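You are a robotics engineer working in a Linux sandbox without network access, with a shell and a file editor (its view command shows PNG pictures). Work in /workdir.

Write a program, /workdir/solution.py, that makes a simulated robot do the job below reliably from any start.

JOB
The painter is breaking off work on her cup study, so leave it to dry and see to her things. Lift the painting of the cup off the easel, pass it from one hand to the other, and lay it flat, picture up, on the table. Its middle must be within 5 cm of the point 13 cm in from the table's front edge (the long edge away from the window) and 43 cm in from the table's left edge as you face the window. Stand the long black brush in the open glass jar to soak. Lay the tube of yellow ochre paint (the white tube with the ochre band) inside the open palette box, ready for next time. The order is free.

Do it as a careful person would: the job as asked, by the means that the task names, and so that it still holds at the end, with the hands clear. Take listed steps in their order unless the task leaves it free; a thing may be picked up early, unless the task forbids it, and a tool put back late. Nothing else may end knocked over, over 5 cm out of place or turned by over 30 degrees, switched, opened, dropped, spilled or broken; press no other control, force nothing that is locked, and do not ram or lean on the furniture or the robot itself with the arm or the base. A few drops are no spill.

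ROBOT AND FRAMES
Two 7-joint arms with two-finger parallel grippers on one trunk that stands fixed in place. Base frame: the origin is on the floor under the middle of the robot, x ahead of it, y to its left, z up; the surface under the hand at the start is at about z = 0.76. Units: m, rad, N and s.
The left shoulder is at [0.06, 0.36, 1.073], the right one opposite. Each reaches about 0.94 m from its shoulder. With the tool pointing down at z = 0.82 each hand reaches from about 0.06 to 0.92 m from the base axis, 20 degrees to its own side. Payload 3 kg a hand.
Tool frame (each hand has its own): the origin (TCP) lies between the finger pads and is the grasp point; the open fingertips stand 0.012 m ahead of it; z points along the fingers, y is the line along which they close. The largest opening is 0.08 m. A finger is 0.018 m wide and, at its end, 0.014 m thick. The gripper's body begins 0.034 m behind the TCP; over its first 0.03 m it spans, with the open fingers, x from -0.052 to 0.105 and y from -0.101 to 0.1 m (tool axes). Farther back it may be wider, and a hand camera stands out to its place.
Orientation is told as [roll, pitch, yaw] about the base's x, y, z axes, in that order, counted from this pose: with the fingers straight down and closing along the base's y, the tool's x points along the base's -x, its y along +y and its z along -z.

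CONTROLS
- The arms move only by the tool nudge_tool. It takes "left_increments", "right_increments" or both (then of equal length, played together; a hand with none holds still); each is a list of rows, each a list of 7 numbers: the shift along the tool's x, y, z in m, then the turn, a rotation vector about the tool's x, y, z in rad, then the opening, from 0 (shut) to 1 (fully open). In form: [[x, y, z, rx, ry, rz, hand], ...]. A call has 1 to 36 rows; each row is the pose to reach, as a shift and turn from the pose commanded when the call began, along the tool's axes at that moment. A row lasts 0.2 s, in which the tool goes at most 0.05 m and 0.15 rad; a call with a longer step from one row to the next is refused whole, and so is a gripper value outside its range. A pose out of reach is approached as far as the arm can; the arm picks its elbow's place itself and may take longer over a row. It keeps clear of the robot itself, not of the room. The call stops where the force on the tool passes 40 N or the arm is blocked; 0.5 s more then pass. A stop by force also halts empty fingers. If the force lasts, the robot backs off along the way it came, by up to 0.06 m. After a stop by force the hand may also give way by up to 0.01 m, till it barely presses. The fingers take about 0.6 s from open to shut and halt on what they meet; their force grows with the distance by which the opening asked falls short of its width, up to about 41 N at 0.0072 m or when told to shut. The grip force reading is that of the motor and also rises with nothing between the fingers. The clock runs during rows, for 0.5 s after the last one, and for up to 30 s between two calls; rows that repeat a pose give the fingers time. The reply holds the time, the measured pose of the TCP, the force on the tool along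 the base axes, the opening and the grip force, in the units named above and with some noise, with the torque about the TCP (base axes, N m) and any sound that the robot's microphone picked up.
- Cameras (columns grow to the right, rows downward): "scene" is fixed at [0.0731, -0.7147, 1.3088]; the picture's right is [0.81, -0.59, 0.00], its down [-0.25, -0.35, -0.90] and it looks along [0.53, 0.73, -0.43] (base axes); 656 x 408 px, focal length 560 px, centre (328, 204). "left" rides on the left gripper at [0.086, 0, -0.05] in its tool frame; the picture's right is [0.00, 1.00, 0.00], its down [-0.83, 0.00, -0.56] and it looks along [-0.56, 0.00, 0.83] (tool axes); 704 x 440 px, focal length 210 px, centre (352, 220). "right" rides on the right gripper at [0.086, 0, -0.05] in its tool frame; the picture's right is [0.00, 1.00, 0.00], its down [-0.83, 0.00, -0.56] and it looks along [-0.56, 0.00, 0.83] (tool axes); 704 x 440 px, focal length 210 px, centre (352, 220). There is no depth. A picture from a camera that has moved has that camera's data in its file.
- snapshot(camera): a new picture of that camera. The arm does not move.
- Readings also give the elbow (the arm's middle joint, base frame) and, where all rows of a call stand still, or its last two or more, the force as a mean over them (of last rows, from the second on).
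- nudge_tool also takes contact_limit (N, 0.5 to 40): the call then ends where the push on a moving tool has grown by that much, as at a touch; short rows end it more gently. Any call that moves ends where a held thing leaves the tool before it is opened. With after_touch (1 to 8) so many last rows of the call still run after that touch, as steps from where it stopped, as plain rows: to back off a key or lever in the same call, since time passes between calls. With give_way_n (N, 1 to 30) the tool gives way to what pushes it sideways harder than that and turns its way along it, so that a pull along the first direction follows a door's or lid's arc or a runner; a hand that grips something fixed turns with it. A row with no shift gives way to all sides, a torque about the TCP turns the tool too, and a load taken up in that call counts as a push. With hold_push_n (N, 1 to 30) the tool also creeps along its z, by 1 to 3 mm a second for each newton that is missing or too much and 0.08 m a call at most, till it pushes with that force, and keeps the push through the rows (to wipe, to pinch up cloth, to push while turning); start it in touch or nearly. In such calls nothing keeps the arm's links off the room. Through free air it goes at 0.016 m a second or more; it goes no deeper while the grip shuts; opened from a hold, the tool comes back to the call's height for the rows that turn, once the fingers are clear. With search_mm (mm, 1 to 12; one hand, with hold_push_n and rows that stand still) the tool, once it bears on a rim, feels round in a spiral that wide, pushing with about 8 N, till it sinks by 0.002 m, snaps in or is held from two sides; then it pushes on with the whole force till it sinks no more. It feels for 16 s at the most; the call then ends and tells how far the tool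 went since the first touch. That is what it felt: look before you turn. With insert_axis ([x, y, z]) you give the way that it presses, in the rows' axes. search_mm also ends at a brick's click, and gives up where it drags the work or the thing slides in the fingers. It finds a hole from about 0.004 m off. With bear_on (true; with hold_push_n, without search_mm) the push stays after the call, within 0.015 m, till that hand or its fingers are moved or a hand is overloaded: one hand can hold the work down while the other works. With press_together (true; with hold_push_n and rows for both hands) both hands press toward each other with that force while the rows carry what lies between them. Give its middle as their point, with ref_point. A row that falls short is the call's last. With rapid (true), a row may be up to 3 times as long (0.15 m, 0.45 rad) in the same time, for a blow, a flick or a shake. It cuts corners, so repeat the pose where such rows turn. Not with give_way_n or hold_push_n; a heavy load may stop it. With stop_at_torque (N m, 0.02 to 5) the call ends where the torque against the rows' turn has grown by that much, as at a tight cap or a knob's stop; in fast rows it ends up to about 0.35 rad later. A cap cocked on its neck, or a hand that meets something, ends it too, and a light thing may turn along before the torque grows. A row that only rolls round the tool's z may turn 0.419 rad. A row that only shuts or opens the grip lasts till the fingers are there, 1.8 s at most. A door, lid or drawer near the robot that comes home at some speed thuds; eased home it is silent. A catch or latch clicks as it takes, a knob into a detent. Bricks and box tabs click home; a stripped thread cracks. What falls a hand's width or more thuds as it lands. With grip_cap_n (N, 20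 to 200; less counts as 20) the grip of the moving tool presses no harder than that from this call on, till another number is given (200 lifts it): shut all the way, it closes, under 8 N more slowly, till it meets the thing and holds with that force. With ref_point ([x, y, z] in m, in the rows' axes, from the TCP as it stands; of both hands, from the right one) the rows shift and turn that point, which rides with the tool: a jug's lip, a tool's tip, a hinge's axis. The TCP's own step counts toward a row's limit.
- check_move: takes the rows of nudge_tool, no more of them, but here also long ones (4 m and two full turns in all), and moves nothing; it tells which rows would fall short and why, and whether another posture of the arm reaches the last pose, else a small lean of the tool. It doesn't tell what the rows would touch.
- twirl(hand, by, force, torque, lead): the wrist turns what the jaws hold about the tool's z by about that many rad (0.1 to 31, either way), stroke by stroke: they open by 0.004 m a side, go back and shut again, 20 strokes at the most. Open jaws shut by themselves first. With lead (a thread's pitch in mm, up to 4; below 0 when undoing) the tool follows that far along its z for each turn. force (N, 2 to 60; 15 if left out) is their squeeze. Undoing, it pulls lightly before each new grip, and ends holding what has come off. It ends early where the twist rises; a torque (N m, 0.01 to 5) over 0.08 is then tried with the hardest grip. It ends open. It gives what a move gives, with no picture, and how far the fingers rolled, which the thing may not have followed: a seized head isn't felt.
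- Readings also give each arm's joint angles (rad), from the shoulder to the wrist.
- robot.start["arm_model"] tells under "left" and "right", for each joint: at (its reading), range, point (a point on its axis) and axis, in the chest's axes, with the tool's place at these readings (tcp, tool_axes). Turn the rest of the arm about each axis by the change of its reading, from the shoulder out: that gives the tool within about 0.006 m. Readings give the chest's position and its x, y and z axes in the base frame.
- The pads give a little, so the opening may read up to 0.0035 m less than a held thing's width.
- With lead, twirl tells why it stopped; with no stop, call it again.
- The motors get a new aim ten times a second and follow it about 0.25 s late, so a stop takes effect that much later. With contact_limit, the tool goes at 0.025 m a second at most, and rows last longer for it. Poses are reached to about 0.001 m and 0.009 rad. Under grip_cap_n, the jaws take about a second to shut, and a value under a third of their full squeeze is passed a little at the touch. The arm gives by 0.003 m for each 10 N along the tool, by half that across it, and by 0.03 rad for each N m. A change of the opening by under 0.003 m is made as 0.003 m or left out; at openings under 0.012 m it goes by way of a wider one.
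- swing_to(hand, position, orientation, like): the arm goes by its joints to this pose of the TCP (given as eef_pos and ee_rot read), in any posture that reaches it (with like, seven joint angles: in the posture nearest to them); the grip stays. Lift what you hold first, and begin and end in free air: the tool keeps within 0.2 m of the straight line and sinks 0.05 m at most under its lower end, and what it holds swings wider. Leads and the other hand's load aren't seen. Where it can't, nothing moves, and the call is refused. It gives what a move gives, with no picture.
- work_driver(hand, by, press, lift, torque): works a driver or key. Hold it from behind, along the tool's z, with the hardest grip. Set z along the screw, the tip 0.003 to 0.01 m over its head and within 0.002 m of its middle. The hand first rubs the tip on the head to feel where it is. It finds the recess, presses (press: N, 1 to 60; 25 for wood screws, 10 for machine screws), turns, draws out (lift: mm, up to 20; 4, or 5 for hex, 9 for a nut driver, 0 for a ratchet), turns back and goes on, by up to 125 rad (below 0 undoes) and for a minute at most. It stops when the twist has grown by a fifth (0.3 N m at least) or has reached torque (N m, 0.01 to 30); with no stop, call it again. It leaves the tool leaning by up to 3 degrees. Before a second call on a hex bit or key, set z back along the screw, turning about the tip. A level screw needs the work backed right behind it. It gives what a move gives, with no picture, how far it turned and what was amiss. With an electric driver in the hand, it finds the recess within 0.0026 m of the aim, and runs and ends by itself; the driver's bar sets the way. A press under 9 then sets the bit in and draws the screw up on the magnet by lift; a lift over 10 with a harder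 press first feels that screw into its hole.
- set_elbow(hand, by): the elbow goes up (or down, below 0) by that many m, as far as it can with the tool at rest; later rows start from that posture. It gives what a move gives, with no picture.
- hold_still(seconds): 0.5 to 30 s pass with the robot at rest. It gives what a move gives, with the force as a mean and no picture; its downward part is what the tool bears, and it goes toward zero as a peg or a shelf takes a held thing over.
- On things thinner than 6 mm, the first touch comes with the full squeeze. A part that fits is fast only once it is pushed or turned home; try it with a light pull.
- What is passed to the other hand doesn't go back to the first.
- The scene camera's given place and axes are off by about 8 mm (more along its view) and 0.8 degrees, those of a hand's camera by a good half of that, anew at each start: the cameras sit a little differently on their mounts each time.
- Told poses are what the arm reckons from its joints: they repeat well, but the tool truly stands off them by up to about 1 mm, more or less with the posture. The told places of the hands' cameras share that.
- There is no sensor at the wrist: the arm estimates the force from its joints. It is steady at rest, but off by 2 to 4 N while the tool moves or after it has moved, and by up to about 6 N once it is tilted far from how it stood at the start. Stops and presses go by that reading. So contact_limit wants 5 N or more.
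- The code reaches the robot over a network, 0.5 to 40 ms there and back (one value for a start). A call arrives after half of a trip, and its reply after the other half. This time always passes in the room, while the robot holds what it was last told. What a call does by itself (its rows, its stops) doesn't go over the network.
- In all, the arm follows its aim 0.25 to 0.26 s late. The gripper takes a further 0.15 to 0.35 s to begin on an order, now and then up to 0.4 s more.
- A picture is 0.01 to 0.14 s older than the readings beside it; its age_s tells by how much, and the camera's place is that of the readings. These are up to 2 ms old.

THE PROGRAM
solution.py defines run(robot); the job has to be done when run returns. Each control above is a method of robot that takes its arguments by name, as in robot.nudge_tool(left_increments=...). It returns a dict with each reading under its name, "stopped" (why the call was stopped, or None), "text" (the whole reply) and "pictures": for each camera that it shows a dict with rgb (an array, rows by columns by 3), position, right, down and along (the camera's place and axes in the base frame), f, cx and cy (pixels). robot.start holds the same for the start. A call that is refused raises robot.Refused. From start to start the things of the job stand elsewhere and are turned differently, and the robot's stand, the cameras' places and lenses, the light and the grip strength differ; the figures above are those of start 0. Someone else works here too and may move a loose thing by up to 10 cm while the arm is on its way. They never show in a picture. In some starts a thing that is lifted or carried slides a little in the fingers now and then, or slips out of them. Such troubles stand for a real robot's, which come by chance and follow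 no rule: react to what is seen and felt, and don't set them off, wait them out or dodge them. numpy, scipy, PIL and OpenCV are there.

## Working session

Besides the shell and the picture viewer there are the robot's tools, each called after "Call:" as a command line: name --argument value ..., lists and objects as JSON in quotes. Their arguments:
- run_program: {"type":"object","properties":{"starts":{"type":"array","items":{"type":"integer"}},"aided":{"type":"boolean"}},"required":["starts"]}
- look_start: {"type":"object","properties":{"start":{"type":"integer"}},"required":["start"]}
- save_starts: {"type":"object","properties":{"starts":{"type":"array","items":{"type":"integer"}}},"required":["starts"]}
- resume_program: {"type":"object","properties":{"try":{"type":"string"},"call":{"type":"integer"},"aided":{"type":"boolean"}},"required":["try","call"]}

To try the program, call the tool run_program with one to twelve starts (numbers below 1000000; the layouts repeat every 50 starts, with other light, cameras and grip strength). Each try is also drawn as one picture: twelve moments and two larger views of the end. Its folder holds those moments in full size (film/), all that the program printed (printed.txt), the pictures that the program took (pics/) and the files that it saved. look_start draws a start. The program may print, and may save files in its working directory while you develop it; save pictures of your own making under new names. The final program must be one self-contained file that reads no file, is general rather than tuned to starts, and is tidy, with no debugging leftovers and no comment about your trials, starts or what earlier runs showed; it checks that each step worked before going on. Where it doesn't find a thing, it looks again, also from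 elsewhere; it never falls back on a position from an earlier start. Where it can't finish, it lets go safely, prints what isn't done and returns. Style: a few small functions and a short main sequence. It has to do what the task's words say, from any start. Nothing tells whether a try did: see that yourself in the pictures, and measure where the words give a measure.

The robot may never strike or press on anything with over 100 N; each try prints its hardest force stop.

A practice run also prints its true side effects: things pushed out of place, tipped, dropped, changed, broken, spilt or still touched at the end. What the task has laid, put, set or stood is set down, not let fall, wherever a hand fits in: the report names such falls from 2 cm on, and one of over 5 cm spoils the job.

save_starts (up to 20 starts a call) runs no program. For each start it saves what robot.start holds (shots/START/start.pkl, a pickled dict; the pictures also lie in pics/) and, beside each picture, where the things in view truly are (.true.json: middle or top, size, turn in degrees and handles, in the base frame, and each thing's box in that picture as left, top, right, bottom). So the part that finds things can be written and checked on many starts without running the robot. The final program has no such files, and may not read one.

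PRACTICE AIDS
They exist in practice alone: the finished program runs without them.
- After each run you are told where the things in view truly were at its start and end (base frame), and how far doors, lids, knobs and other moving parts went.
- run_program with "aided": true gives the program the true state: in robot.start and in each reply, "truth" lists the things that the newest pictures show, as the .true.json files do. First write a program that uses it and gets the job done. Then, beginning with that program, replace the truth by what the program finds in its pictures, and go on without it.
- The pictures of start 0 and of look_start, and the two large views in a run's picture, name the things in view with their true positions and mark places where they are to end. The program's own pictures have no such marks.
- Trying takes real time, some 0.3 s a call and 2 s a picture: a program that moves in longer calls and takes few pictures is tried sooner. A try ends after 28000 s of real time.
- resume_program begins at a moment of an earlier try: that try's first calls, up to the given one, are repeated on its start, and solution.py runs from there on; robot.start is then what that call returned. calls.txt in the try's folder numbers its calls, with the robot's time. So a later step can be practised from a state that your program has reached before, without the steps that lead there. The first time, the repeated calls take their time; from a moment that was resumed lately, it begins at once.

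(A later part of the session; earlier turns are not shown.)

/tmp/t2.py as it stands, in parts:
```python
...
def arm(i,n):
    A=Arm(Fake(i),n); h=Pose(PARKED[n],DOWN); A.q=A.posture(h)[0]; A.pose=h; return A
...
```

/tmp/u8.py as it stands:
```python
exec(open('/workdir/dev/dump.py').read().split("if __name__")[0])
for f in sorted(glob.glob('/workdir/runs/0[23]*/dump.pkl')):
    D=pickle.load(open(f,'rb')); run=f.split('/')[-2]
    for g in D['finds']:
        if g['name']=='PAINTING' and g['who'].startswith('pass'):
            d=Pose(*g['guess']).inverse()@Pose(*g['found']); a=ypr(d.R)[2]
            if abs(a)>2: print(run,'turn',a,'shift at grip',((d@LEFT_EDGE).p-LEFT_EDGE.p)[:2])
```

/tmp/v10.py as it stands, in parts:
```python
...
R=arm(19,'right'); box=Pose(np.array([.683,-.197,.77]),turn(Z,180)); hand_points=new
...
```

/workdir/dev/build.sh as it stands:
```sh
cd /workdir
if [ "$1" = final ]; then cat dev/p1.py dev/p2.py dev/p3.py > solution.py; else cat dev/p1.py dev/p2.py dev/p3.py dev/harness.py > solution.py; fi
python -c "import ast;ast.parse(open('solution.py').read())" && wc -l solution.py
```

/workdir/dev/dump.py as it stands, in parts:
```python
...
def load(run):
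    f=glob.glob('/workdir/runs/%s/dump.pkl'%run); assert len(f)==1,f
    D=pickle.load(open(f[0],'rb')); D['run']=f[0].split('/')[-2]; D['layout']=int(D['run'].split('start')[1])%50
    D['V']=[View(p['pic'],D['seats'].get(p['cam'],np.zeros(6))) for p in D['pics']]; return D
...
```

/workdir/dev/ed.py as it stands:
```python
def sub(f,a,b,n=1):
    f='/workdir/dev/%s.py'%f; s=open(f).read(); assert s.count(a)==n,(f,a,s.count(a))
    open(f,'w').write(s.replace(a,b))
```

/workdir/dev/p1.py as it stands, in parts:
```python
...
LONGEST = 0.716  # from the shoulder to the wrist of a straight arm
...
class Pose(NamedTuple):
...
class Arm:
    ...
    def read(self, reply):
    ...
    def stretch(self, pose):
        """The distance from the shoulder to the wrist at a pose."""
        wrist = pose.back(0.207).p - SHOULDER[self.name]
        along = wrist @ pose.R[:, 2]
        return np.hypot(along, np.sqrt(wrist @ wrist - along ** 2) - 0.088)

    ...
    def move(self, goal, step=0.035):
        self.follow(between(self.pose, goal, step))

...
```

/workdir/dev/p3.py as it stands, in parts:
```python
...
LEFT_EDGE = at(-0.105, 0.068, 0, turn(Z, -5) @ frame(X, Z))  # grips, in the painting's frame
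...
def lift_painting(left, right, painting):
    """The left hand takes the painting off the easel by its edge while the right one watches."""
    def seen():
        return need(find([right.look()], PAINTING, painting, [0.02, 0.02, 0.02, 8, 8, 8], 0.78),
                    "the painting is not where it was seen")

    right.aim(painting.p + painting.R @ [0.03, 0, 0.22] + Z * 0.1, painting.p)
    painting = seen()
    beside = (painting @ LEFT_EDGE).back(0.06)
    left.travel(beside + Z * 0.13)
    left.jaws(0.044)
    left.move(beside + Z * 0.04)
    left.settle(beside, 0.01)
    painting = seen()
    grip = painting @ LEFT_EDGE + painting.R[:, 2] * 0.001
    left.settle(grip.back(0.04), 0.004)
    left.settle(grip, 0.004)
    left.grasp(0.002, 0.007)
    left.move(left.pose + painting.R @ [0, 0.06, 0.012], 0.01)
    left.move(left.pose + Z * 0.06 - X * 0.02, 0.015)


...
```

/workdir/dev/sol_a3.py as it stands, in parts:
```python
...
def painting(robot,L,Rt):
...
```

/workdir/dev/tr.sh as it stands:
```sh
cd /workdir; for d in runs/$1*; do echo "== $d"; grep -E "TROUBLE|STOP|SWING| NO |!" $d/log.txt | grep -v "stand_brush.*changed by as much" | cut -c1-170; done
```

Call:
run_program --starts '[4019,4069,4119,4000,4177]'

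```text
start 4019: the program ran to its end; ended at 396 s after 270 calls; force stops 0; side effects: none; picture: runs/038_start4019/film.png
truly, at the start (base frame, m): cup painting middle [0.868, 0.122, 0.86], turned -74.0 degrees; table front edge top [0.48, -0.15, 0.76], turned -90.0 degrees; long black flat brush middle [0.37, -0.37, 0.764], turned 85.0 degrees; wash jar top [0.73, 0.33, 0.764], turned -90.0 degrees; tube of yellow ochre paint middle [0.95, -0.277, 0.767], turned -90.0 degrees; palette top [0.683, -0.197, 0.764], turned 180.0 degrees; blob of yellow ochre paint middle [0.621, -0.26, 0.773], slid to -0.0 (shut 0.0, open 0.002); blob of yellow paint middle [0.561, -0.267, 0.773], slid to -0.0 (shut 0.0, open 0.002); eraser middle [0.635, 0.3, 0.766], turned -80.0 degrees; brush wash jar middle [0.73, 0.33, 0.806], turned -90.0 degrees; blob of white paint middle [0.705, -0.287, 0.775], slid to -0.0 (shut 0.0, open 0.002); blob of crimson paint middle [0.712, -0.269, 0.772], slid to -0.0 (shut 0.0, open 0.002); palette box middle [0.683, -0.197, 0.777], turned 180.0 degrees; blob of orange paint middle [0.74, -0.278, 0.776], slid to -0.0 (shut 0.0, open 0.002); black paint rag middle [0.742, 0.107, 0.766], its own corners [[0.647, 0.234, 0.761], [0.68, -0.001, 0.762], [0.845, -0.005, 0.761], [0.805, 0.195, 0.77]], 71% lying open; blob of violet paint middle [0.782, -0.289, 0.774], slid to -0.0 (shut 0.0, open 0.002)
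truly, at the end (base frame, m): cup painting middle [0.481, 0.246, 0.762], turned -90.0 degrees; table front edge top [0.48, -0.15, 0.76], turned -90.0 degrees; long black flat brush middle [0.758, 0.296, 0.897], turned 129.0 degrees; wash jar top [0.73, 0.33, 0.764], turned -90.0 degrees; tube of yellow ochre paint middle [0.66, -0.159, 0.777], turned -38.0 degrees; palette top [0.683, -0.197, 0.764], turned 180.0 degrees; brush wash jar middle [0.73, 0.33, 0.806], turned -90.0 degrees
truly, parts that move: blob of yellow ochre paint slides from 0 (shut) to 2 (open) mm: -0 at the start, -0 to -0 on the way, -0 at the end; blob of yellow paint slides from 0 (shut) to 2 (open) mm: -0 at the start, -0 to -0 on the way, -0 at the end; blob of white paint slides from 0 (shut) to 2 (open) mm: -0 at the start, -0 to -0 on the way, -0 at the end; blob of crimson paint slides from 0 (shut) to 2 (open) mm: -0 at the start, -0 to -0 on the way, -0 at the end; blob of orange paint slides from 0 (shut) to 2 (open) mm: -0 at the start, -0 to -0 on the way, -0 at the end; blob of violet paint slides from 0 (shut) to 2 (open) mm: -0 at the start, -0 to -0 on the way, -0 at the end; blob of blue paint slides from 0 (shut) to 2 (open) mm: -0 at the start, -0 to -0 on the way, -0 at the end; remote number nine key slides from 0 (shut) to 1 (open) mm: -0 at the start, -0 to -0 on the way, -0 at the end

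start 4069: the program ran to its end; ended at 496 s after 332 calls; force stops 0; side effects: none; picture: runs/038_start4069/film.png
truly, at the start (base frame, m): cup painting middle [0.868, 0.122, 0.86], turned -74.0 degrees; table front edge top [0.48, -0.15, 0.76], turned -90.0 degrees; long black flat brush middle [0.37, -0.37, 0.764], turned 85.0 degrees; wash jar top [0.73, 0.33, 0.764], turned -90.0 degrees; tube of yellow ochre paint middle [0.95, -0.277, 0.767], turned -90.0 degrees; palette top [0.683, -0.197, 0.764], turned 180.0 degrees; blob of yellow paint middle [0.561, -0.267, 0.773], slid to -0.0 (shut 0.0, open 0.002); blob of yellow ochre paint middle [0.621, -0.26, 0.773], slid to -0.0 (shut 0.0, open 0.002); blob of white paint middle [0.705, -0.287, 0.775], slid to -0.0 (shut 0.0, open 0.002); blob of crimson paint middle [0.712, -0.269, 0.772], slid to -0.0 (shut 0.0, open 0.002); blob of orange paint middle [0.74, -0.278, 0.776], slid to -0.0 (shut 0.0, open 0.002); varnish spray button middle [0.635, 0.635, 0.917], slid to -0.0 (shut 0.0, open 0.003); palette box middle [0.683, -0.197, 0.777], turned 180.0 degrees; blob of violet paint middle [0.782, -0.289, 0.774], slid to -0.0 (shut 0.0, open 0.002); red round brush middle [0.773, -0.454, 0.763], turned -2.0 degrees; can of picture varnish middle [0.635, 0.635, 0.834], turned -90.0 degrees
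truly, at the end (base frame, m): cup painting middle [0.481, 0.249, 0.762], turned -90.0 degrees; table front edge top [0.48, -0.15, 0.76], turned -90.0 degrees; long black flat brush middle [0.751, 0.292, 0.898], turned 123.0 degrees; wash jar top [0.73, 0.33, 0.764], turned -90.0 degrees; tube of yellow ochre paint middle [0.671, -0.164, 0.777], turned -38.0 degrees; palette top [0.683, -0.197, 0.764], turned 180.0 degrees; varnish spray button middle [0.635, 0.635, 0.917], slid to -0.0 (shut 0.0, open 0.003); can of picture varnish middle [0.635, 0.635, 0.834], turned -90.0 degrees; eraser middle [0.635, 0.3, 0.766], turned -80.0 degrees; brush wash jar middle [0.73, 0.33, 0.806], turned -90.0 degrees
truly, parts that move: blob of yellow paint slides from 0 (shut) to 2 (open) mm: -0 at the start, -0 to -0 on the way, -0 at the end; blob of yellow ochre paint slides from 0 (shut) to 2 (open) mm: -0 at the start, -0 to -0 on the way, -0 at the end; blob of white paint slides from 0 (shut) to 2 (open) mm: -0 at the start, -0 to -0 on the way, -0 at the end; blob of crimson paint slides from 0 (shut) to 2 (open) mm: -0 at the start, -0 to -0 on the way, -0 at the end; blob of orange paint slides from 0 (shut) to 2 (open) mm: -0 at the start, -0 to -0 on the way, -0 at the end; varnish spray button slides from 0 (shut) to 3 (open) mm: -0 at the start, -0 to -0 on the way, -0 at the end; blob of violet paint slides from 0 (shut) to 2 (open) mm: -0 at the start, -0 to -0 on the way, -0 at the end; blob of blue paint slides from 0 (shut) to 2 (open) mm: -0 at the start, -0 to -0 on the way, -0 at the end
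T dry_painting the left hand stopped short
T dry_painting the left hand stopped short

start 4119: the program ran to its end; ended at 397 s after 269 calls; force stops 0; side effects: none; picture: runs/038_start4119/film.png
truly, at the start (base frame, m): cup painting middle [0.868, 0.122, 0.86], turned -74.0 degrees; table front edge top [0.48, -0.15, 0.76], turned -90.0 degrees; long black flat brush middle [0.37, -0.37, 0.764], turned 85.0 degrees; wash jar top [0.73, 0.33, 0.764], turned -90.0 degrees; tube of yellow ochre paint middle [0.95, -0.277, 0.767], turned -90.0 degrees; palette top [0.683, -0.197, 0.764], turned 180.0 degrees; blob of yellow ochre paint middle [0.621, -0.26, 0.773], slid to -0.0 (shut 0.0, open 0.002); blob of yellow paint middle [0.561, -0.267, 0.773], slid to -0.0 (shut 0.0, open 0.002); blob of white paint middle [0.705, -0.287, 0.775], slid to -0.0 (shut 0.0, open 0.002); blob of crimson paint middle [0.712, -0.269, 0.772], slid to -0.0 (shut 0.0, open 0.002); palette box middle [0.683, -0.197, 0.777], turned 180.0 degrees; blob of orange paint middle [0.74, -0.278, 0.776], slid to -0.0 (shut 0.0, open 0.002); blob of violet paint middle [0.782, -0.289, 0.774], slid to -0.0 (shut 0.0, open 0.002); blob of blue paint middle [0.819, -0.26, 0.774], slid to -0.0 (shut 0.0, open 0.002); blob of brown paint middle [0.819, -0.21, 0.773], slid to -0.0 (shut 0.0, open 0.002); remote number nine key middle [0.67, -0.034, 0.78], slid to -0.0 (shut 0.0, open 0.001)
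truly, at the end (base frame, m): cup painting middle [0.481, 0.247, 0.762], turned -90.0 degrees; table front edge top [0.48, -0.15, 0.76], turned -90.0 degrees; long black flat brush middle [0.756, 0.294, 0.897], turned 127.0 degrees; wash jar top [0.73, 0.33, 0.764], turned -90.0 degrees; tube of yellow ochre paint middle [0.662, -0.158, 0.777], turned -36.0 degrees; palette top [0.683, -0.197, 0.764], turned 180.0 degrees; eraser middle [0.635, 0.3, 0.766], turned -80.0 degrees; brush wash jar middle [0.73, 0.33, 0.806], turned -90.0 degrees
truly, parts that move: blob of yellow ochre paint slides from 0 (shut) to 2 (open) mm: -0 at the start, -0 to -0 on the way, -0 at the end; blob of yellow paint slides from 0 (shut) to 2 (open) mm: -0 at the start, -0 to -0 on the way, -0 at the end; blob of white paint slides from 0 (shut) to 2 (open) mm: -0 at the start, -0 to -0 on the way, -0 at the end; blob of crimson paint slides from 0 (shut) to 2 (open) mm: -0 at the start, -0 to -0 on the way, -0 at the end; blob of orange paint slides from 0 (shut) to 2 (open) mm: -0 at the start, -0 to -0 on the way, -0 at the end; blob of violet paint slides from 0 (shut) to 2 (open) mm: -0 at the start, -0 to -0 on the way, -0 at the end; blob of blue paint slides from 0 (shut) to 2 (open) mm: -0 at the start, -0 to -0 on the way, -0 at the end; blob of brown paint slides from 0 (shut) to 2 (open) mm: -0 at the start, -0 to -0 on the way, -0 at the end

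start 4000: the program ran to its end; ended at 326 s after 227 calls; force stops 0; side effects: none; picture: runs/038_start4000/film.png
truly, at the start (base frame, m): cup painting middle [0.818, 0.172, 0.86], turned -74.0 degrees; table front edge top [0.43, -0.1, 0.76], turned -90.0 degrees; long black flat brush middle [0.419, -0.026, 0.764], turned 75.0 degrees; wash jar top [0.572, 0.508, 0.764], turned -127.0 degrees; tube of yellow ochre paint middle [0.9, -0.227, 0.767], turned -90.0 degrees; palette top [0.668, -0.198, 0.764], turned 101.0 degrees; blob of white paint middle [0.584, -0.237, 0.775], slid to -0.0 (shut 0.0, open 0.002); blob of crimson paint middle [0.603, -0.241, 0.772], slid to -0.0 (shut 0.0, open 0.002); blob of orange paint middle [0.599, -0.27, 0.776], slid to -0.0 (shut 0.0, open 0.002); palette box middle [0.668, -0.198, 0.777], turned 101.0 degrees; blob of yellow ochre paint middle [0.595, -0.15, 0.773], slid to -0.0 (shut 0.0, open 0.002); blob of violet paint middle [0.597, -0.313, 0.774], slid to -0.0 (shut 0.0, open 0.002); blob of blue paint middle [0.633, -0.343, 0.774], slid to -0.0 (shut 0.0, open 0.002); blob of brown paint middle [0.682, -0.334, 0.773], slid to -0.0 (shut 0.0, open 0.002); blob of yellow paint middle [0.576, -0.092, 0.773], slid to -0.0 (shut 0.0, open 0.002); brush wash jar middle [0.572, 0.508, 0.806], turned -127.0 degrees
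truly, at the end (base frame, m): cup painting middle [0.432, 0.302, 0.762], turned -90.0 degrees; table front edge top [0.43, -0.1, 0.76], turned -90.0 degrees; long black flat brush middle [0.609, 0.484, 0.897], turned 147.0 degrees; wash jar top [0.572, 0.508, 0.764], turned -127.0 degrees; tube of yellow ochre paint middle [0.702, -0.165, 0.777], turned -125.0 degrees; palette top [0.668, -0.198, 0.764], turned 101.0 degrees; brush wash jar middle [0.572, 0.508, 0.806], turned -127.0 degrees; eraser middle [0.585, 0.35, 0.766], turned -80.0 degrees; can of picture varnish middle [0.585, 0.685, 0.834], turned -90.0 degrees
truly, parts that move: blob of white paint slides from 0 (shut) to 2 (open) mm: -0 at the start, -0 to -0 on the way, -0 at the end; blob of crimson paint slides from 0 (shut) to 2 (open) mm: -0 at the start, -0 to -0 on the way, -0 at the end; blob of orange paint slides from 0 (shut) to 2 (open) mm: -0 at the start, -0 to -0 on the way, -0 at the end; blob of yellow ochre paint slides from 0 (shut) to 2 (open) mm: -0 at the start, -0 to -0 on the way, -0 at the end; blob of violet paint slides from 0 (shut) to 2 (open) mm: -0 at the start, -0 to -0 on the way, -0 at the end; blob of blue paint slides from 0 (shut) to 2 (open) mm: -0 at the start, -0 to -0 on the way, -0 at the end; blob of brown paint slides from 0 (shut) to 2 (open) mm: -0 at the start, -0 to -0 on the way, -0 at the end; blob of yellow paint slides from 0 (shut) to 2 (open) mm: -0 at the start, -0 to -0 on the way, -0 at the end

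start 4177: the program ran to its end; ended at 331 s after 227 calls; force stops 0; side effects: none; picture: runs/038_start4177/film.png
truly, at the start (base frame, m): cup painting middle [0.718, 0.072, 0.86], turned -74.0 degrees; table front edge top [0.33, -0.2, 0.76], turned -90.0 degrees; long black flat brush middle [0.276, -0.334, 0.764], turned 128.0 degrees; wash jar top [0.562, 0.238, 0.764], turned -178.0 degrees; tube of yellow ochre paint middle [0.8, -0.327, 0.767], turned -90.0 degrees; palette top [0.645, -0.295, 0.764], turned -90.0 degrees; brush wash jar middle [0.562, 0.238, 0.806], turned -178.0 degrees; table easel middle [0.724, 0.075, 0.842], turned -74.0 degrees; black paint rag middle [0.592, 0.057, 0.766], its own corners [[0.497, 0.184, 0.761], [0.53, -0.051, 0.762], [0.695, -0.055, 0.761], [0.655, 0.145, 0.77]], 71% lying open; eraser middle [0.485, 0.25, 0.766], turned -80.0 degrees; remote back key middle [0.605, -0.059, 0.78], slid to -0.0 (shut 0.0, open 0.001); remote mute key middle [0.575, -0.058, 0.78], slid to -0.0 (shut 0.0, open 0.001); remote volume up key middle [0.594, -0.06, 0.78], slid to -0.0 (shut 0.0, open 0.001); remote volume down key middle [0.585, -0.06, 0.78], slid to -0.0 (shut 0.0, open 0.001); remote left key middle [0.619, -0.062, 0.78], slid to -0.0 (shut 0.0, open 0.001); remote number one key middle [0.55, -0.058, 0.78], slid to -0.0 (shut 0.0, open 0.001)
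truly, at the end (base frame, m): cup painting middle [0.329, 0.198, 0.762], turned -89.0 degrees; table front edge top [0.33, -0.2, 0.76], turned -90.0 degrees; long black flat brush middle [0.583, 0.199, 0.897], turned 117.0 degrees; wash jar top [0.562, 0.238, 0.764], turned -178.0 degrees; tube of yellow ochre paint middle [0.612, -0.32, 0.777], turned -91.0 degrees; palette top [0.644, -0.294, 0.764], turned -91.0 degrees; can of picture varnish middle [0.485, 0.585, 0.834], turned -90.0 degrees; work lamp head middle [0.696, -0.653, 1.246], turned to -35.0 degrees (shut -35.0, open 0.0); brush wash jar middle [0.562, 0.238, 0.806], turned -178.0 degrees; eraser middle [0.485, 0.25, 0.766], turned -80.0 degrees; blank canvas panel middle [0.625, 0.44, 0.762], turned -88.0 degrees; steel oil dipper middle [0.635, -0.625, 0.773], turned -90.0 degrees; wide green brush middle [0.611, -0.544, 0.767], turned -3.0 degrees; red round brush middle [0.623, -0.504, 0.763], turned -2.0 degrees; tube box lid middle [0.584, -0.85, 0.805], turned to -0.0 degrees (shut 0.0, open 105.0)
truly, parts that move: remote back key slides from 0 (shut) to 1 (open) mm: -0 at the start, -0 to -0 on the way, -0 at the end; remote mute key slides from 0 (shut) to 1 (open) mm: -0 at the start, -0 to -0 on the way, -0 at the end; remote volume up key slides from 0 (shut) to 1 (open) mm: -0 at the start, -0 to -0 on the way, -0 at the end; remote volume down key slides from 0 (shut) to 1 (open) mm: -0 at the start, -0 to -0 on the way, -0 at the end; remote left key slides from 0 (shut) to 1 (open) mm: -0 at the start, -0 to -0 on the way, -0 at the end; remote number one key slides from 0 (shut) to 1 (open) mm: -0 at the start, -0 to -0 on the way, -0 at the end; remote number nine key slides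 from 0 (shut) to 1 (open) mm: -0 at the start, -0 to -0 on the way, -0 at the end; remote number six key slides from 0 (shut) to 1 (open) mm: -0 at the start, -0 to -0 on the way, -0 at the end
```

```bash
cd /workdir; sh dev/tr.sh 038 | grep -v dip_brush; sed -n '/== dry_painting/,/== soak/p' runs/038_start4069/log.txt | cut -c1-190 | head -40; grep -h -E "grasp l lift_painting" runs/038*[16]9/log.txt runs/033_start3719/log.txt | cut -c1-150
```

```text
== runs/038_start4000
== runs/038_start4019
== runs/038_start4069
  92.2 TROUBLE the left hand stopped short
 139.1 TROUBLE the left hand stopped short
== runs/038_start4119
== runs/038_start4177
  60.5 == dry_painting
  67.8 find PAINTING find_on_easel:550 [10, 11] 0.89 ok [0.869 0.122 0.86 ] [ 53.2  -0.  -74.8] off 0.107
  73.8 find PAINTING lift_painting:561 [12] 0.92 ok [0.87  0.122 0.857] [ 53.4   0.5 -73.4] off 0.006
  84.4   feel l lift_painting:566 False [0.865 0.291 0.916] o 0.0441 q [-0.18  1.2   0.05  0.92  1.5   1.45  1.67]
  85.4 find PAINTING lift_painting:567 [13] 0.92 ok [0.869 0.125 0.858] [ 52.8  -1.4 -75.5] off 0.008
  87.1   feel l lift_painting:569 False [0.874 0.277 0.91 ] o 0.0441 q [-0.17  1.32  0.07  0.75  1.5   1.47  1.72]
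  89.2   feel l lift_painting:570 False [0.882 0.238 0.911] o 0.0441 q [-0.12  1.36  0.09  0.67  1.5   1.43  1.76]
  90.9   grasp l lift_painting:571 None [0.882 0.238 0.912] o 0.0039 q [-0.12  1.36  0.09  0.68  1.5   1.42  1.77]
  92.2 TROUBLE the left hand stopped short
  98.1   feel l let_go:874 False [0.882 0.237 0.913] o 0.0039 q [-0.1   1.36  0.04  0.68  1.54  1.44  1.77]
 107.4 == dry_painting
 114.5 find PAINTING find_on_easel:550 [14, 15] 0.90 ok [0.87  0.122 0.859] [ 53.6   0.8 -76.1] off 0.106
 120.1 find PAINTING lift_painting:561 [16] 0.92 ok [0.871 0.123 0.858] [ 53.    0.5 -75.6] off 0.003
 130.7   feel l lift_painting:566 False [0.873 0.293 0.918] o 0.0438 q [-0.19  1.31  0.07  0.74  1.45  1.49  1.74]
 131.7 find PAINTING lift_painting:567 [17] 0.93 ok [0.871 0.122 0.859] [ 52.3   1.2 -74.7] off 0.004
 133.6   feel l lift_painting:569 False [0.875 0.271 0.919] o 0.0438 q [-0.17  1.26  0.08  0.82  1.46  1.43  1.74]
 135.7   feel l lift_painting:570 False [0.883 0.233 0.915] o 0.0438 q [-0.12  1.3   0.09  0.75  1.46  1.37  1.76]
 137.4   grasp l lift_painting:571 None [0.882 0.233 0.915] o 0.0039 q [-0.12  1.3   0.1   0.75  1.46  1.38  1.76]
 139.1 TROUBLE the left hand stopped short
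 145.6   feel l let_go:874 False [0.883 0.233 0.916] o 0.0039 q [-0.16  1.31  0.2   0.74  1.37  1.35  1.76]
 155.0 == dry_painting
 162.0 find PAINTING find_on_easel:550 [18, 19] 0.89 ok [0.871 0.122 0.861] [ 52.7   0.1 -74.2] off 0.110
 167.4 find PAINTING lift_painting:561 [20] 0.92 ok [0.871 0.122 0.859] [ 53.7  -0.  -74.1] off 0.003
 178.1   feel l lift_painting:566 False [0.868 0.292 0.917] o 0.0438 q [-0.17  1.23  0.01  0.88  1.53  1.48  1.68]
 179.1 find PAINTING lift_painting:567 [21] 0.93 ok [0.872 0.122 0.858] [ 54.    0.9 -73.9] off 0.003
 180.8   feel l lift_painting:569 False [0.871 0.272 0.919] o 0.0438 q [-0.14  1.22  0.02  0.89  1.53  1.44  1.67]
 183.2   feel l lift_painting:570 False [0.88  0.231 0.915] o 0.0438 q [-0.09  1.26  0.04  0.83  1.54  1.38  1.7 ]
 184.9   grasp l lift_painting:571 None [0.88  0.231 0.916] o 0.0039 q [-0.09  1.26  0.04  0.82  1.53  1.38  1.7 ]
 201.1 find PAINTING pass_painting:586 [22] 0.92 ok [0.46 0.08 0.97] [ -0.1   0.2 -68.3] off 0.001
 210.4   grasp r pass_painting:591 None [ 0.495 -0.011  0.969] o 0.0039 q [-0.13  0.49  0.45  2.13  1.38  1.46 -0.98]
 227.2 find PAINTING prop_painting:609 [23] 0.91 ok [0.48  0.307 0.903] [ -0.9 -59.8 -88.8] off 0.003
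 229.7 find PAINTING prop_painting:610 [24] 0.91 ok [0.482 0.305 0.885] [  0.8 -60.2 -91. ] off 0.001
 231.6   feel r prop_painting:610 False [0.481 0.256 0.95 ] o 0.0039 q [0.79 0.58 0.19 1.72 0.47 0.46 0.54]
 234.1 find PAINTING prop_painting:612 [25] 0.91 ok [0.482 0.305 0.862] [ -0.  -60.  -89.8] off 0.002
 237.4   grasp r prop_painting:613 None [0.482 0.247 0.964] o 0.0036 q [0.77 0.54 0.19 1.73 0.47 0.51 0.54]
 253.1 find PAINTING dry_painting:633 [26] 0.88 ok [0.481 0.247 0.762] [  0.    0.  -89.7] off 0.002
 266.8 == soak_brush
  94.1   grasp l lift_painting:571 None [0.877 0.23  0.917] o 0.0037 q [-0.11  1.23  0.08  0.88  1.51  1.36  1.69]
  90.9   grasp l lift_painting:571 None [0.882 0.238 0.912] o 0.0039 q [-0.12  1.36  0.09  0.68  1.5   1.42  1.77]
 137.4   grasp l lift_painting:571 None [0.882 0.233 0.915] o 0.0039 q [-0.12  1.3   0.1   0.75  1.46  1.38  1.76]
 184.9   grasp l lift_painting:571 None [0.88  0.231 0.916] o 0.0039 q [-0.09  1.26  0.04  0.82  1.53  1.38  1.7 ]
  88.3   grasp l lift_painting:571 None [0.876 0.231 0.916] o 0.0038 q [-0.11  1.23  0.08  0.88  1.5   1.36  1.67]
  92.6   grasp l lift_painting:570 None [0.879 0.233 0.916] o 0.0037 q [-0.11  1.23  0.08  0.88  1.51  1.35  1.72]
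```

```bash
cd /workdir; python - <<'E'
exec(open('/workdir/dev/ed.py').read())
sub('p3',"""    left.move(left.pose + painting.R @ [0, 0.06, 0.012], 0.01)
""","""    over_ledge = left.pose + painting.R @ [0, 0.06, 0.012]
    left.move(over_ledge - X * max(left.stretch(over_ledge) - LONGEST, 0), 0.01)
""")
E
cat > /tmp/v11.py <<'E'
exec(open('/tmp/t2.py').read().split("if __name__=='__main__':\n  L")[0])
for run in sorted(glob.glob('/workdir/runs/03[38]*')):
    D=load(run.split('/')[-1]); L=arm(D['layout'],'left'); F=[f for f in D['finds'] if f['who'].startswith('lift_painting')][1::2]
    for f in F:
        P=Pose(*f['found']); g=P@LEFT_EDGE; o=g+P.R@[0,.06,.012]; print(D['run'],'%.4f %.4f'%(L.stretch(g)-LONGEST,L.stretch(o)-LONGEST),end=' | ')
E
python /tmp/v11.py; python /tmp/u8.py | grep 038; sh dev/build.sh
```

```text
033_start3719 -0.0176 0.0020 | 033_start3727 -0.1746 -0.1640 | 033_start3737 -0.0574 -0.0405 | 033_start3739 -0.1092 -0.0921 | 033_start3740 -0.1576 -0.1415 | 033_start3745 -0.1075 -0.0897 | 033_start3747 -0.1224 -0.1052 | 033_start3748 -0.1600 -0.1434 | 038_start4000 -0.0625 -0.0440 | 038_start4019 -0.0183 -0.0003 | 038_start4069 -0.0030 0.0142 | 038_start4069 -0.0074 0.0116 | 038_start4069 -0.0129 0.0042 | 038_start4119 -0.0186 -0.0016 | 038_start4177 -0.1592 -0.1444 | 967 solution.py
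```

Call:
run_program --starts '[4069,4219,4269]'

```text
start 4069: the program ran to its end; ended at 403 s after 270 calls; force stops 0; side effects: none; picture: runs/039_start4069/film.png
truly, at the start (base frame, m): cup painting middle [0.868, 0.122, 0.86], turned -74.0 degrees; table front edge top [0.48, -0.15, 0.76], turned -90.0 degrees; long black flat brush middle [0.37, -0.37, 0.764], turned 85.0 degrees; wash jar top [0.73, 0.33, 0.764], turned -90.0 degrees; tube of yellow ochre paint middle [0.95, -0.277, 0.767], turned -90.0 degrees; palette top [0.683, -0.197, 0.764], turned 180.0 degrees; blob of yellow paint middle [0.561, -0.267, 0.773], slid to -0.0 (shut 0.0, open 0.002); blob of yellow ochre paint middle [0.621, -0.26, 0.773], slid to -0.0 (shut 0.0, open 0.002); blob of white paint middle [0.705, -0.287, 0.775], slid to -0.0 (shut 0.0, open 0.002); blob of crimson paint middle [0.712, -0.269, 0.772], slid to -0.0 (shut 0.0, open 0.002); blob of orange paint middle [0.74, -0.278, 0.776], slid to -0.0 (shut 0.0, open 0.002); varnish spray button middle [0.635, 0.635, 0.917], slid to -0.0 (shut 0.0, open 0.003); palette box middle [0.683, -0.197, 0.777], turned 180.0 degrees; blob of violet paint middle [0.782, -0.289, 0.774], slid to -0.0 (shut 0.0, open 0.002); red round brush middle [0.773, -0.454, 0.763], turned -2.0 degrees; can of picture varnish middle [0.635, 0.635, 0.834], turned -90.0 degrees
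truly, at the end (base frame, m): cup painting middle [0.482, 0.247, 0.762], turned -91.0 degrees; table front edge top [0.48, -0.15, 0.76], turned -90.0 degrees; long black flat brush middle [0.757, 0.296, 0.897], turned 130.0 degrees; wash jar top [0.73, 0.33, 0.764], turned -90.0 degrees; tube of yellow ochre paint middle [0.668, -0.163, 0.777], turned -38.0 degrees; palette top [0.683, -0.197, 0.764], turned 180.0 degrees; varnish spray button middle [0.635, 0.635, 0.917], slid to -0.0 (shut 0.0, open 0.003); can of picture varnish middle [0.635, 0.635, 0.834], turned -90.0 degrees; eraser middle [0.635, 0.3, 0.766], turned -80.0 degrees; brush wash jar middle [0.73, 0.33, 0.806], turned -90.0 degrees
truly, parts that move: blob of yellow paint slides from 0 (shut) to 2 (open) mm: -0 at the start, -0 to -0 on the way, -0 at the end; blob of yellow ochre paint slides from 0 (shut) to 2 (open) mm: -0 at the start, -0 to -0 on the way, -0 at the end; blob of white paint slides from 0 (shut) to 2 (open) mm: -0 at the start, -0 to -0 on the way, -0 at the end; blob of crimson paint slides from 0 (shut) to 2 (open) mm: -0 at the start, -0 to -0 on the way, -0 at the end; blob of orange paint slides from 0 (shut) to 2 (open) mm: -0 at the start, -0 to -0 on the way, -0 at the end; varnish spray button slides from 0 (shut) to 3 (open) mm: -0 at the start, -0 to -0 on the way, -0 at the end; blob of violet paint slides from 0 (shut) to 2 (open) mm: -0 at the start, -0 to -0 on the way, -0 at the end; blob of blue paint slides from 0 (shut) to 2 (open) mm: -0 at the start, -0 to -0 on the way, -0 at the end

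start 4219: the program ran to its end; ended at 397 s after 270 calls; force stops 0; side effects: none; picture: runs/039_start4219/film.png
truly, at the start (base frame, m): cup painting middle [0.868, 0.122, 0.86], turned -74.0 degrees; table front edge top [0.48, -0.15, 0.76], turned -90.0 degrees; long black flat brush middle [0.37, -0.37, 0.764], turned 85.0 degrees; wash jar top [0.73, 0.33, 0.764], turned -90.0 degrees; tube of yellow ochre paint middle [0.95, -0.277, 0.767], turned -90.0 degrees; palette top [0.683, -0.197, 0.764], turned 180.0 degrees; blob of yellow paint middle [0.561, -0.267, 0.773], slid to -0.0 (shut 0.0, open 0.002); blob of yellow ochre paint middle [0.621, -0.26, 0.773], slid to -0.0 (shut 0.0, open 0.002); blob of white paint middle [0.705, -0.287, 0.775], slid to -0.0 (shut 0.0, open 0.002); blob of crimson paint middle [0.712, -0.269, 0.772], slid to -0.0 (shut 0.0, open 0.002); palette box middle [0.683, -0.197, 0.777], turned 180.0 degrees; eraser middle [0.635, 0.3, 0.766], turned -80.0 degrees; blob of orange paint middle [0.74, -0.278, 0.776], slid to -0.0 (shut 0.0, open 0.002); brush wash jar middle [0.73, 0.33, 0.806], turned -90.0 degrees; blob of violet paint middle [0.782, -0.289, 0.774], slid to -0.0 (shut 0.0, open 0.002); blob of blue paint middle [0.819, -0.26, 0.774], slid to -0.0 (shut 0.0, open 0.002)
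truly, at the end (base frame, m): cup painting middle [0.48, 0.247, 0.762], turned -90.0 degrees; table front edge top [0.48, -0.15, 0.76], turned -90.0 degrees; long black flat brush middle [0.756, 0.294, 0.897], turned 128.0 degrees; wash jar top [0.73, 0.33, 0.764], turned -90.0 degrees; tube of yellow ochre paint middle [0.684, -0.169, 0.777], turned -18.0 degrees; palette top [0.683, -0.197, 0.764], turned 180.0 degrees; can of picture varnish middle [0.635, 0.635, 0.834], turned -90.0 degrees; eraser middle [0.635, 0.3, 0.766], turned -80.0 degrees; brush wash jar middle [0.73, 0.33, 0.806], turned -90.0 degrees
truly, parts that move: blob of yellow paint slides from 0 (shut) to 2 (open) mm: -0 at the start, -0 to -0 on the way, -0 at the end; blob of yellow ochre paint slides from 0 (shut) to 2 (open) mm: -0 at the start, -0 to -0 on the way, -0 at the end; blob of white paint slides from 0 (shut) to 2 (open) mm: -0 at the start, -0 to -0 on the way, -0 at the end; blob of crimson paint slides from 0 (shut) to 2 (open) mm: -0 at the start, -0 to -0 on the way, -0 at the end; blob of orange paint slides from 0 (shut) to 2 (open) mm: -0 at the start, -0 to -0 on the way, -0 at the end; blob of violet paint slides from 0 (shut) to 2 (open) mm: -0 at the start, -0 to -0 on the way, -0 at the end; blob of blue paint slides from 0 (shut) to 2 (open) mm: -0 at the start, -0 to -0 on the way, -0 at the end; varnish spray button slides from 0 (shut) to 3 (open) mm: -0 at the start, -0 to -0 on the way, -0 at the end

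start 4269: the program ran to its end; ended at 401 s after 271 calls; force stops 0; side effects: none; picture: runs/039_start4269/film.png
truly, at the start (base frame, m): cup painting middle [0.868, 0.122, 0.86], turned -74.0 degrees; table front edge top [0.48, -0.15, 0.76], turned -90.0 degrees; long black flat brush middle [0.37, -0.37, 0.764], turned 85.0 degrees; wash jar top [0.73, 0.33, 0.764], turned -90.0 degrees; tube of yellow ochre paint middle [0.95, -0.277, 0.767], turned -90.0 degrees; palette top [0.683, -0.197, 0.764], turned 180.0 degrees; blob of yellow ochre paint middle [0.621, -0.26, 0.773], slid to -0.0 (shut 0.0, open 0.002); blob of yellow paint middle [0.561, -0.267, 0.773], slid to -0.0 (shut 0.0, open 0.002); blob of white paint middle [0.705, -0.287, 0.775], slid to -0.0 (shut 0.0, open 0.002); blob of crimson paint middle [0.712, -0.269, 0.772], slid to -0.0 (shut 0.0, open 0.002); blob of orange paint middle [0.74, -0.278, 0.776], slid to -0.0 (shut 0.0, open 0.002); palette box middle [0.683, -0.197, 0.777], turned 180.0 degrees; blob of violet paint middle [0.782, -0.289, 0.774], slid to -0.0 (shut 0.0, open 0.002); eraser middle [0.635, 0.3, 0.766], turned -80.0 degrees; blob of blue paint middle [0.819, -0.26, 0.774], slid to -0.0 (shut 0.0, open 0.002); red round brush middle [0.773, -0.454, 0.763], turned -2.0 degrees
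truly, at the end (base frame, m): cup painting middle [0.482, 0.247, 0.762], turned -90.0 degrees; table front edge top [0.48, -0.15, 0.76], turned -90.0 degrees; long black flat brush middle [0.758, 0.296, 0.897], turned 129.0 degrees; wash jar top [0.73, 0.33, 0.764], turned -90.0 degrees; tube of yellow ochre paint middle [0.668, -0.164, 0.777], turned -39.0 degrees; palette top [0.683, -0.197, 0.764], turned 180.0 degrees; can of picture varnish middle [0.635, 0.635, 0.834], turned -90.0 degrees; eraser middle [0.635, 0.3, 0.766], turned -80.0 degrees; brush wash jar middle [0.73, 0.33, 0.806], turned -90.0 degrees
truly, parts that move: blob of yellow ochre paint slides from 0 (shut) to 2 (open) mm: -0 at the start, -0 to -0 on the way, -0 at the end; blob of yellow paint slides from 0 (shut) to 2 (open) mm: -0 at the start, -0 to -0 on the way, -0 at the end; blob of white paint slides from 0 (shut) to 2 (open) mm: -0 at the start, -0 to -0 on the way, -0 at the end; blob of crimson paint slides from 0 (shut) to 2 (open) mm: -0 at the start, -0 to -0 on the way, -0 at the end; blob of orange paint slides from 0 (shut) to 2 (open) mm: -0 at the start, -0 to -0 on the way, -0 at the end; blob of violet paint slides from 0 (shut) to 2 (open) mm: -0 at the start, -0 to -0 on the way, -0 at the end; blob of blue paint slides from 0 (shut) to 2 (open) mm: -0 at the start, -0 to -0 on the way, -0 at the end; varnish spray button slides from 0 (shut) to 3 (open) mm: -0 at the start, -0 to -0 on the way, -0 at the end
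```

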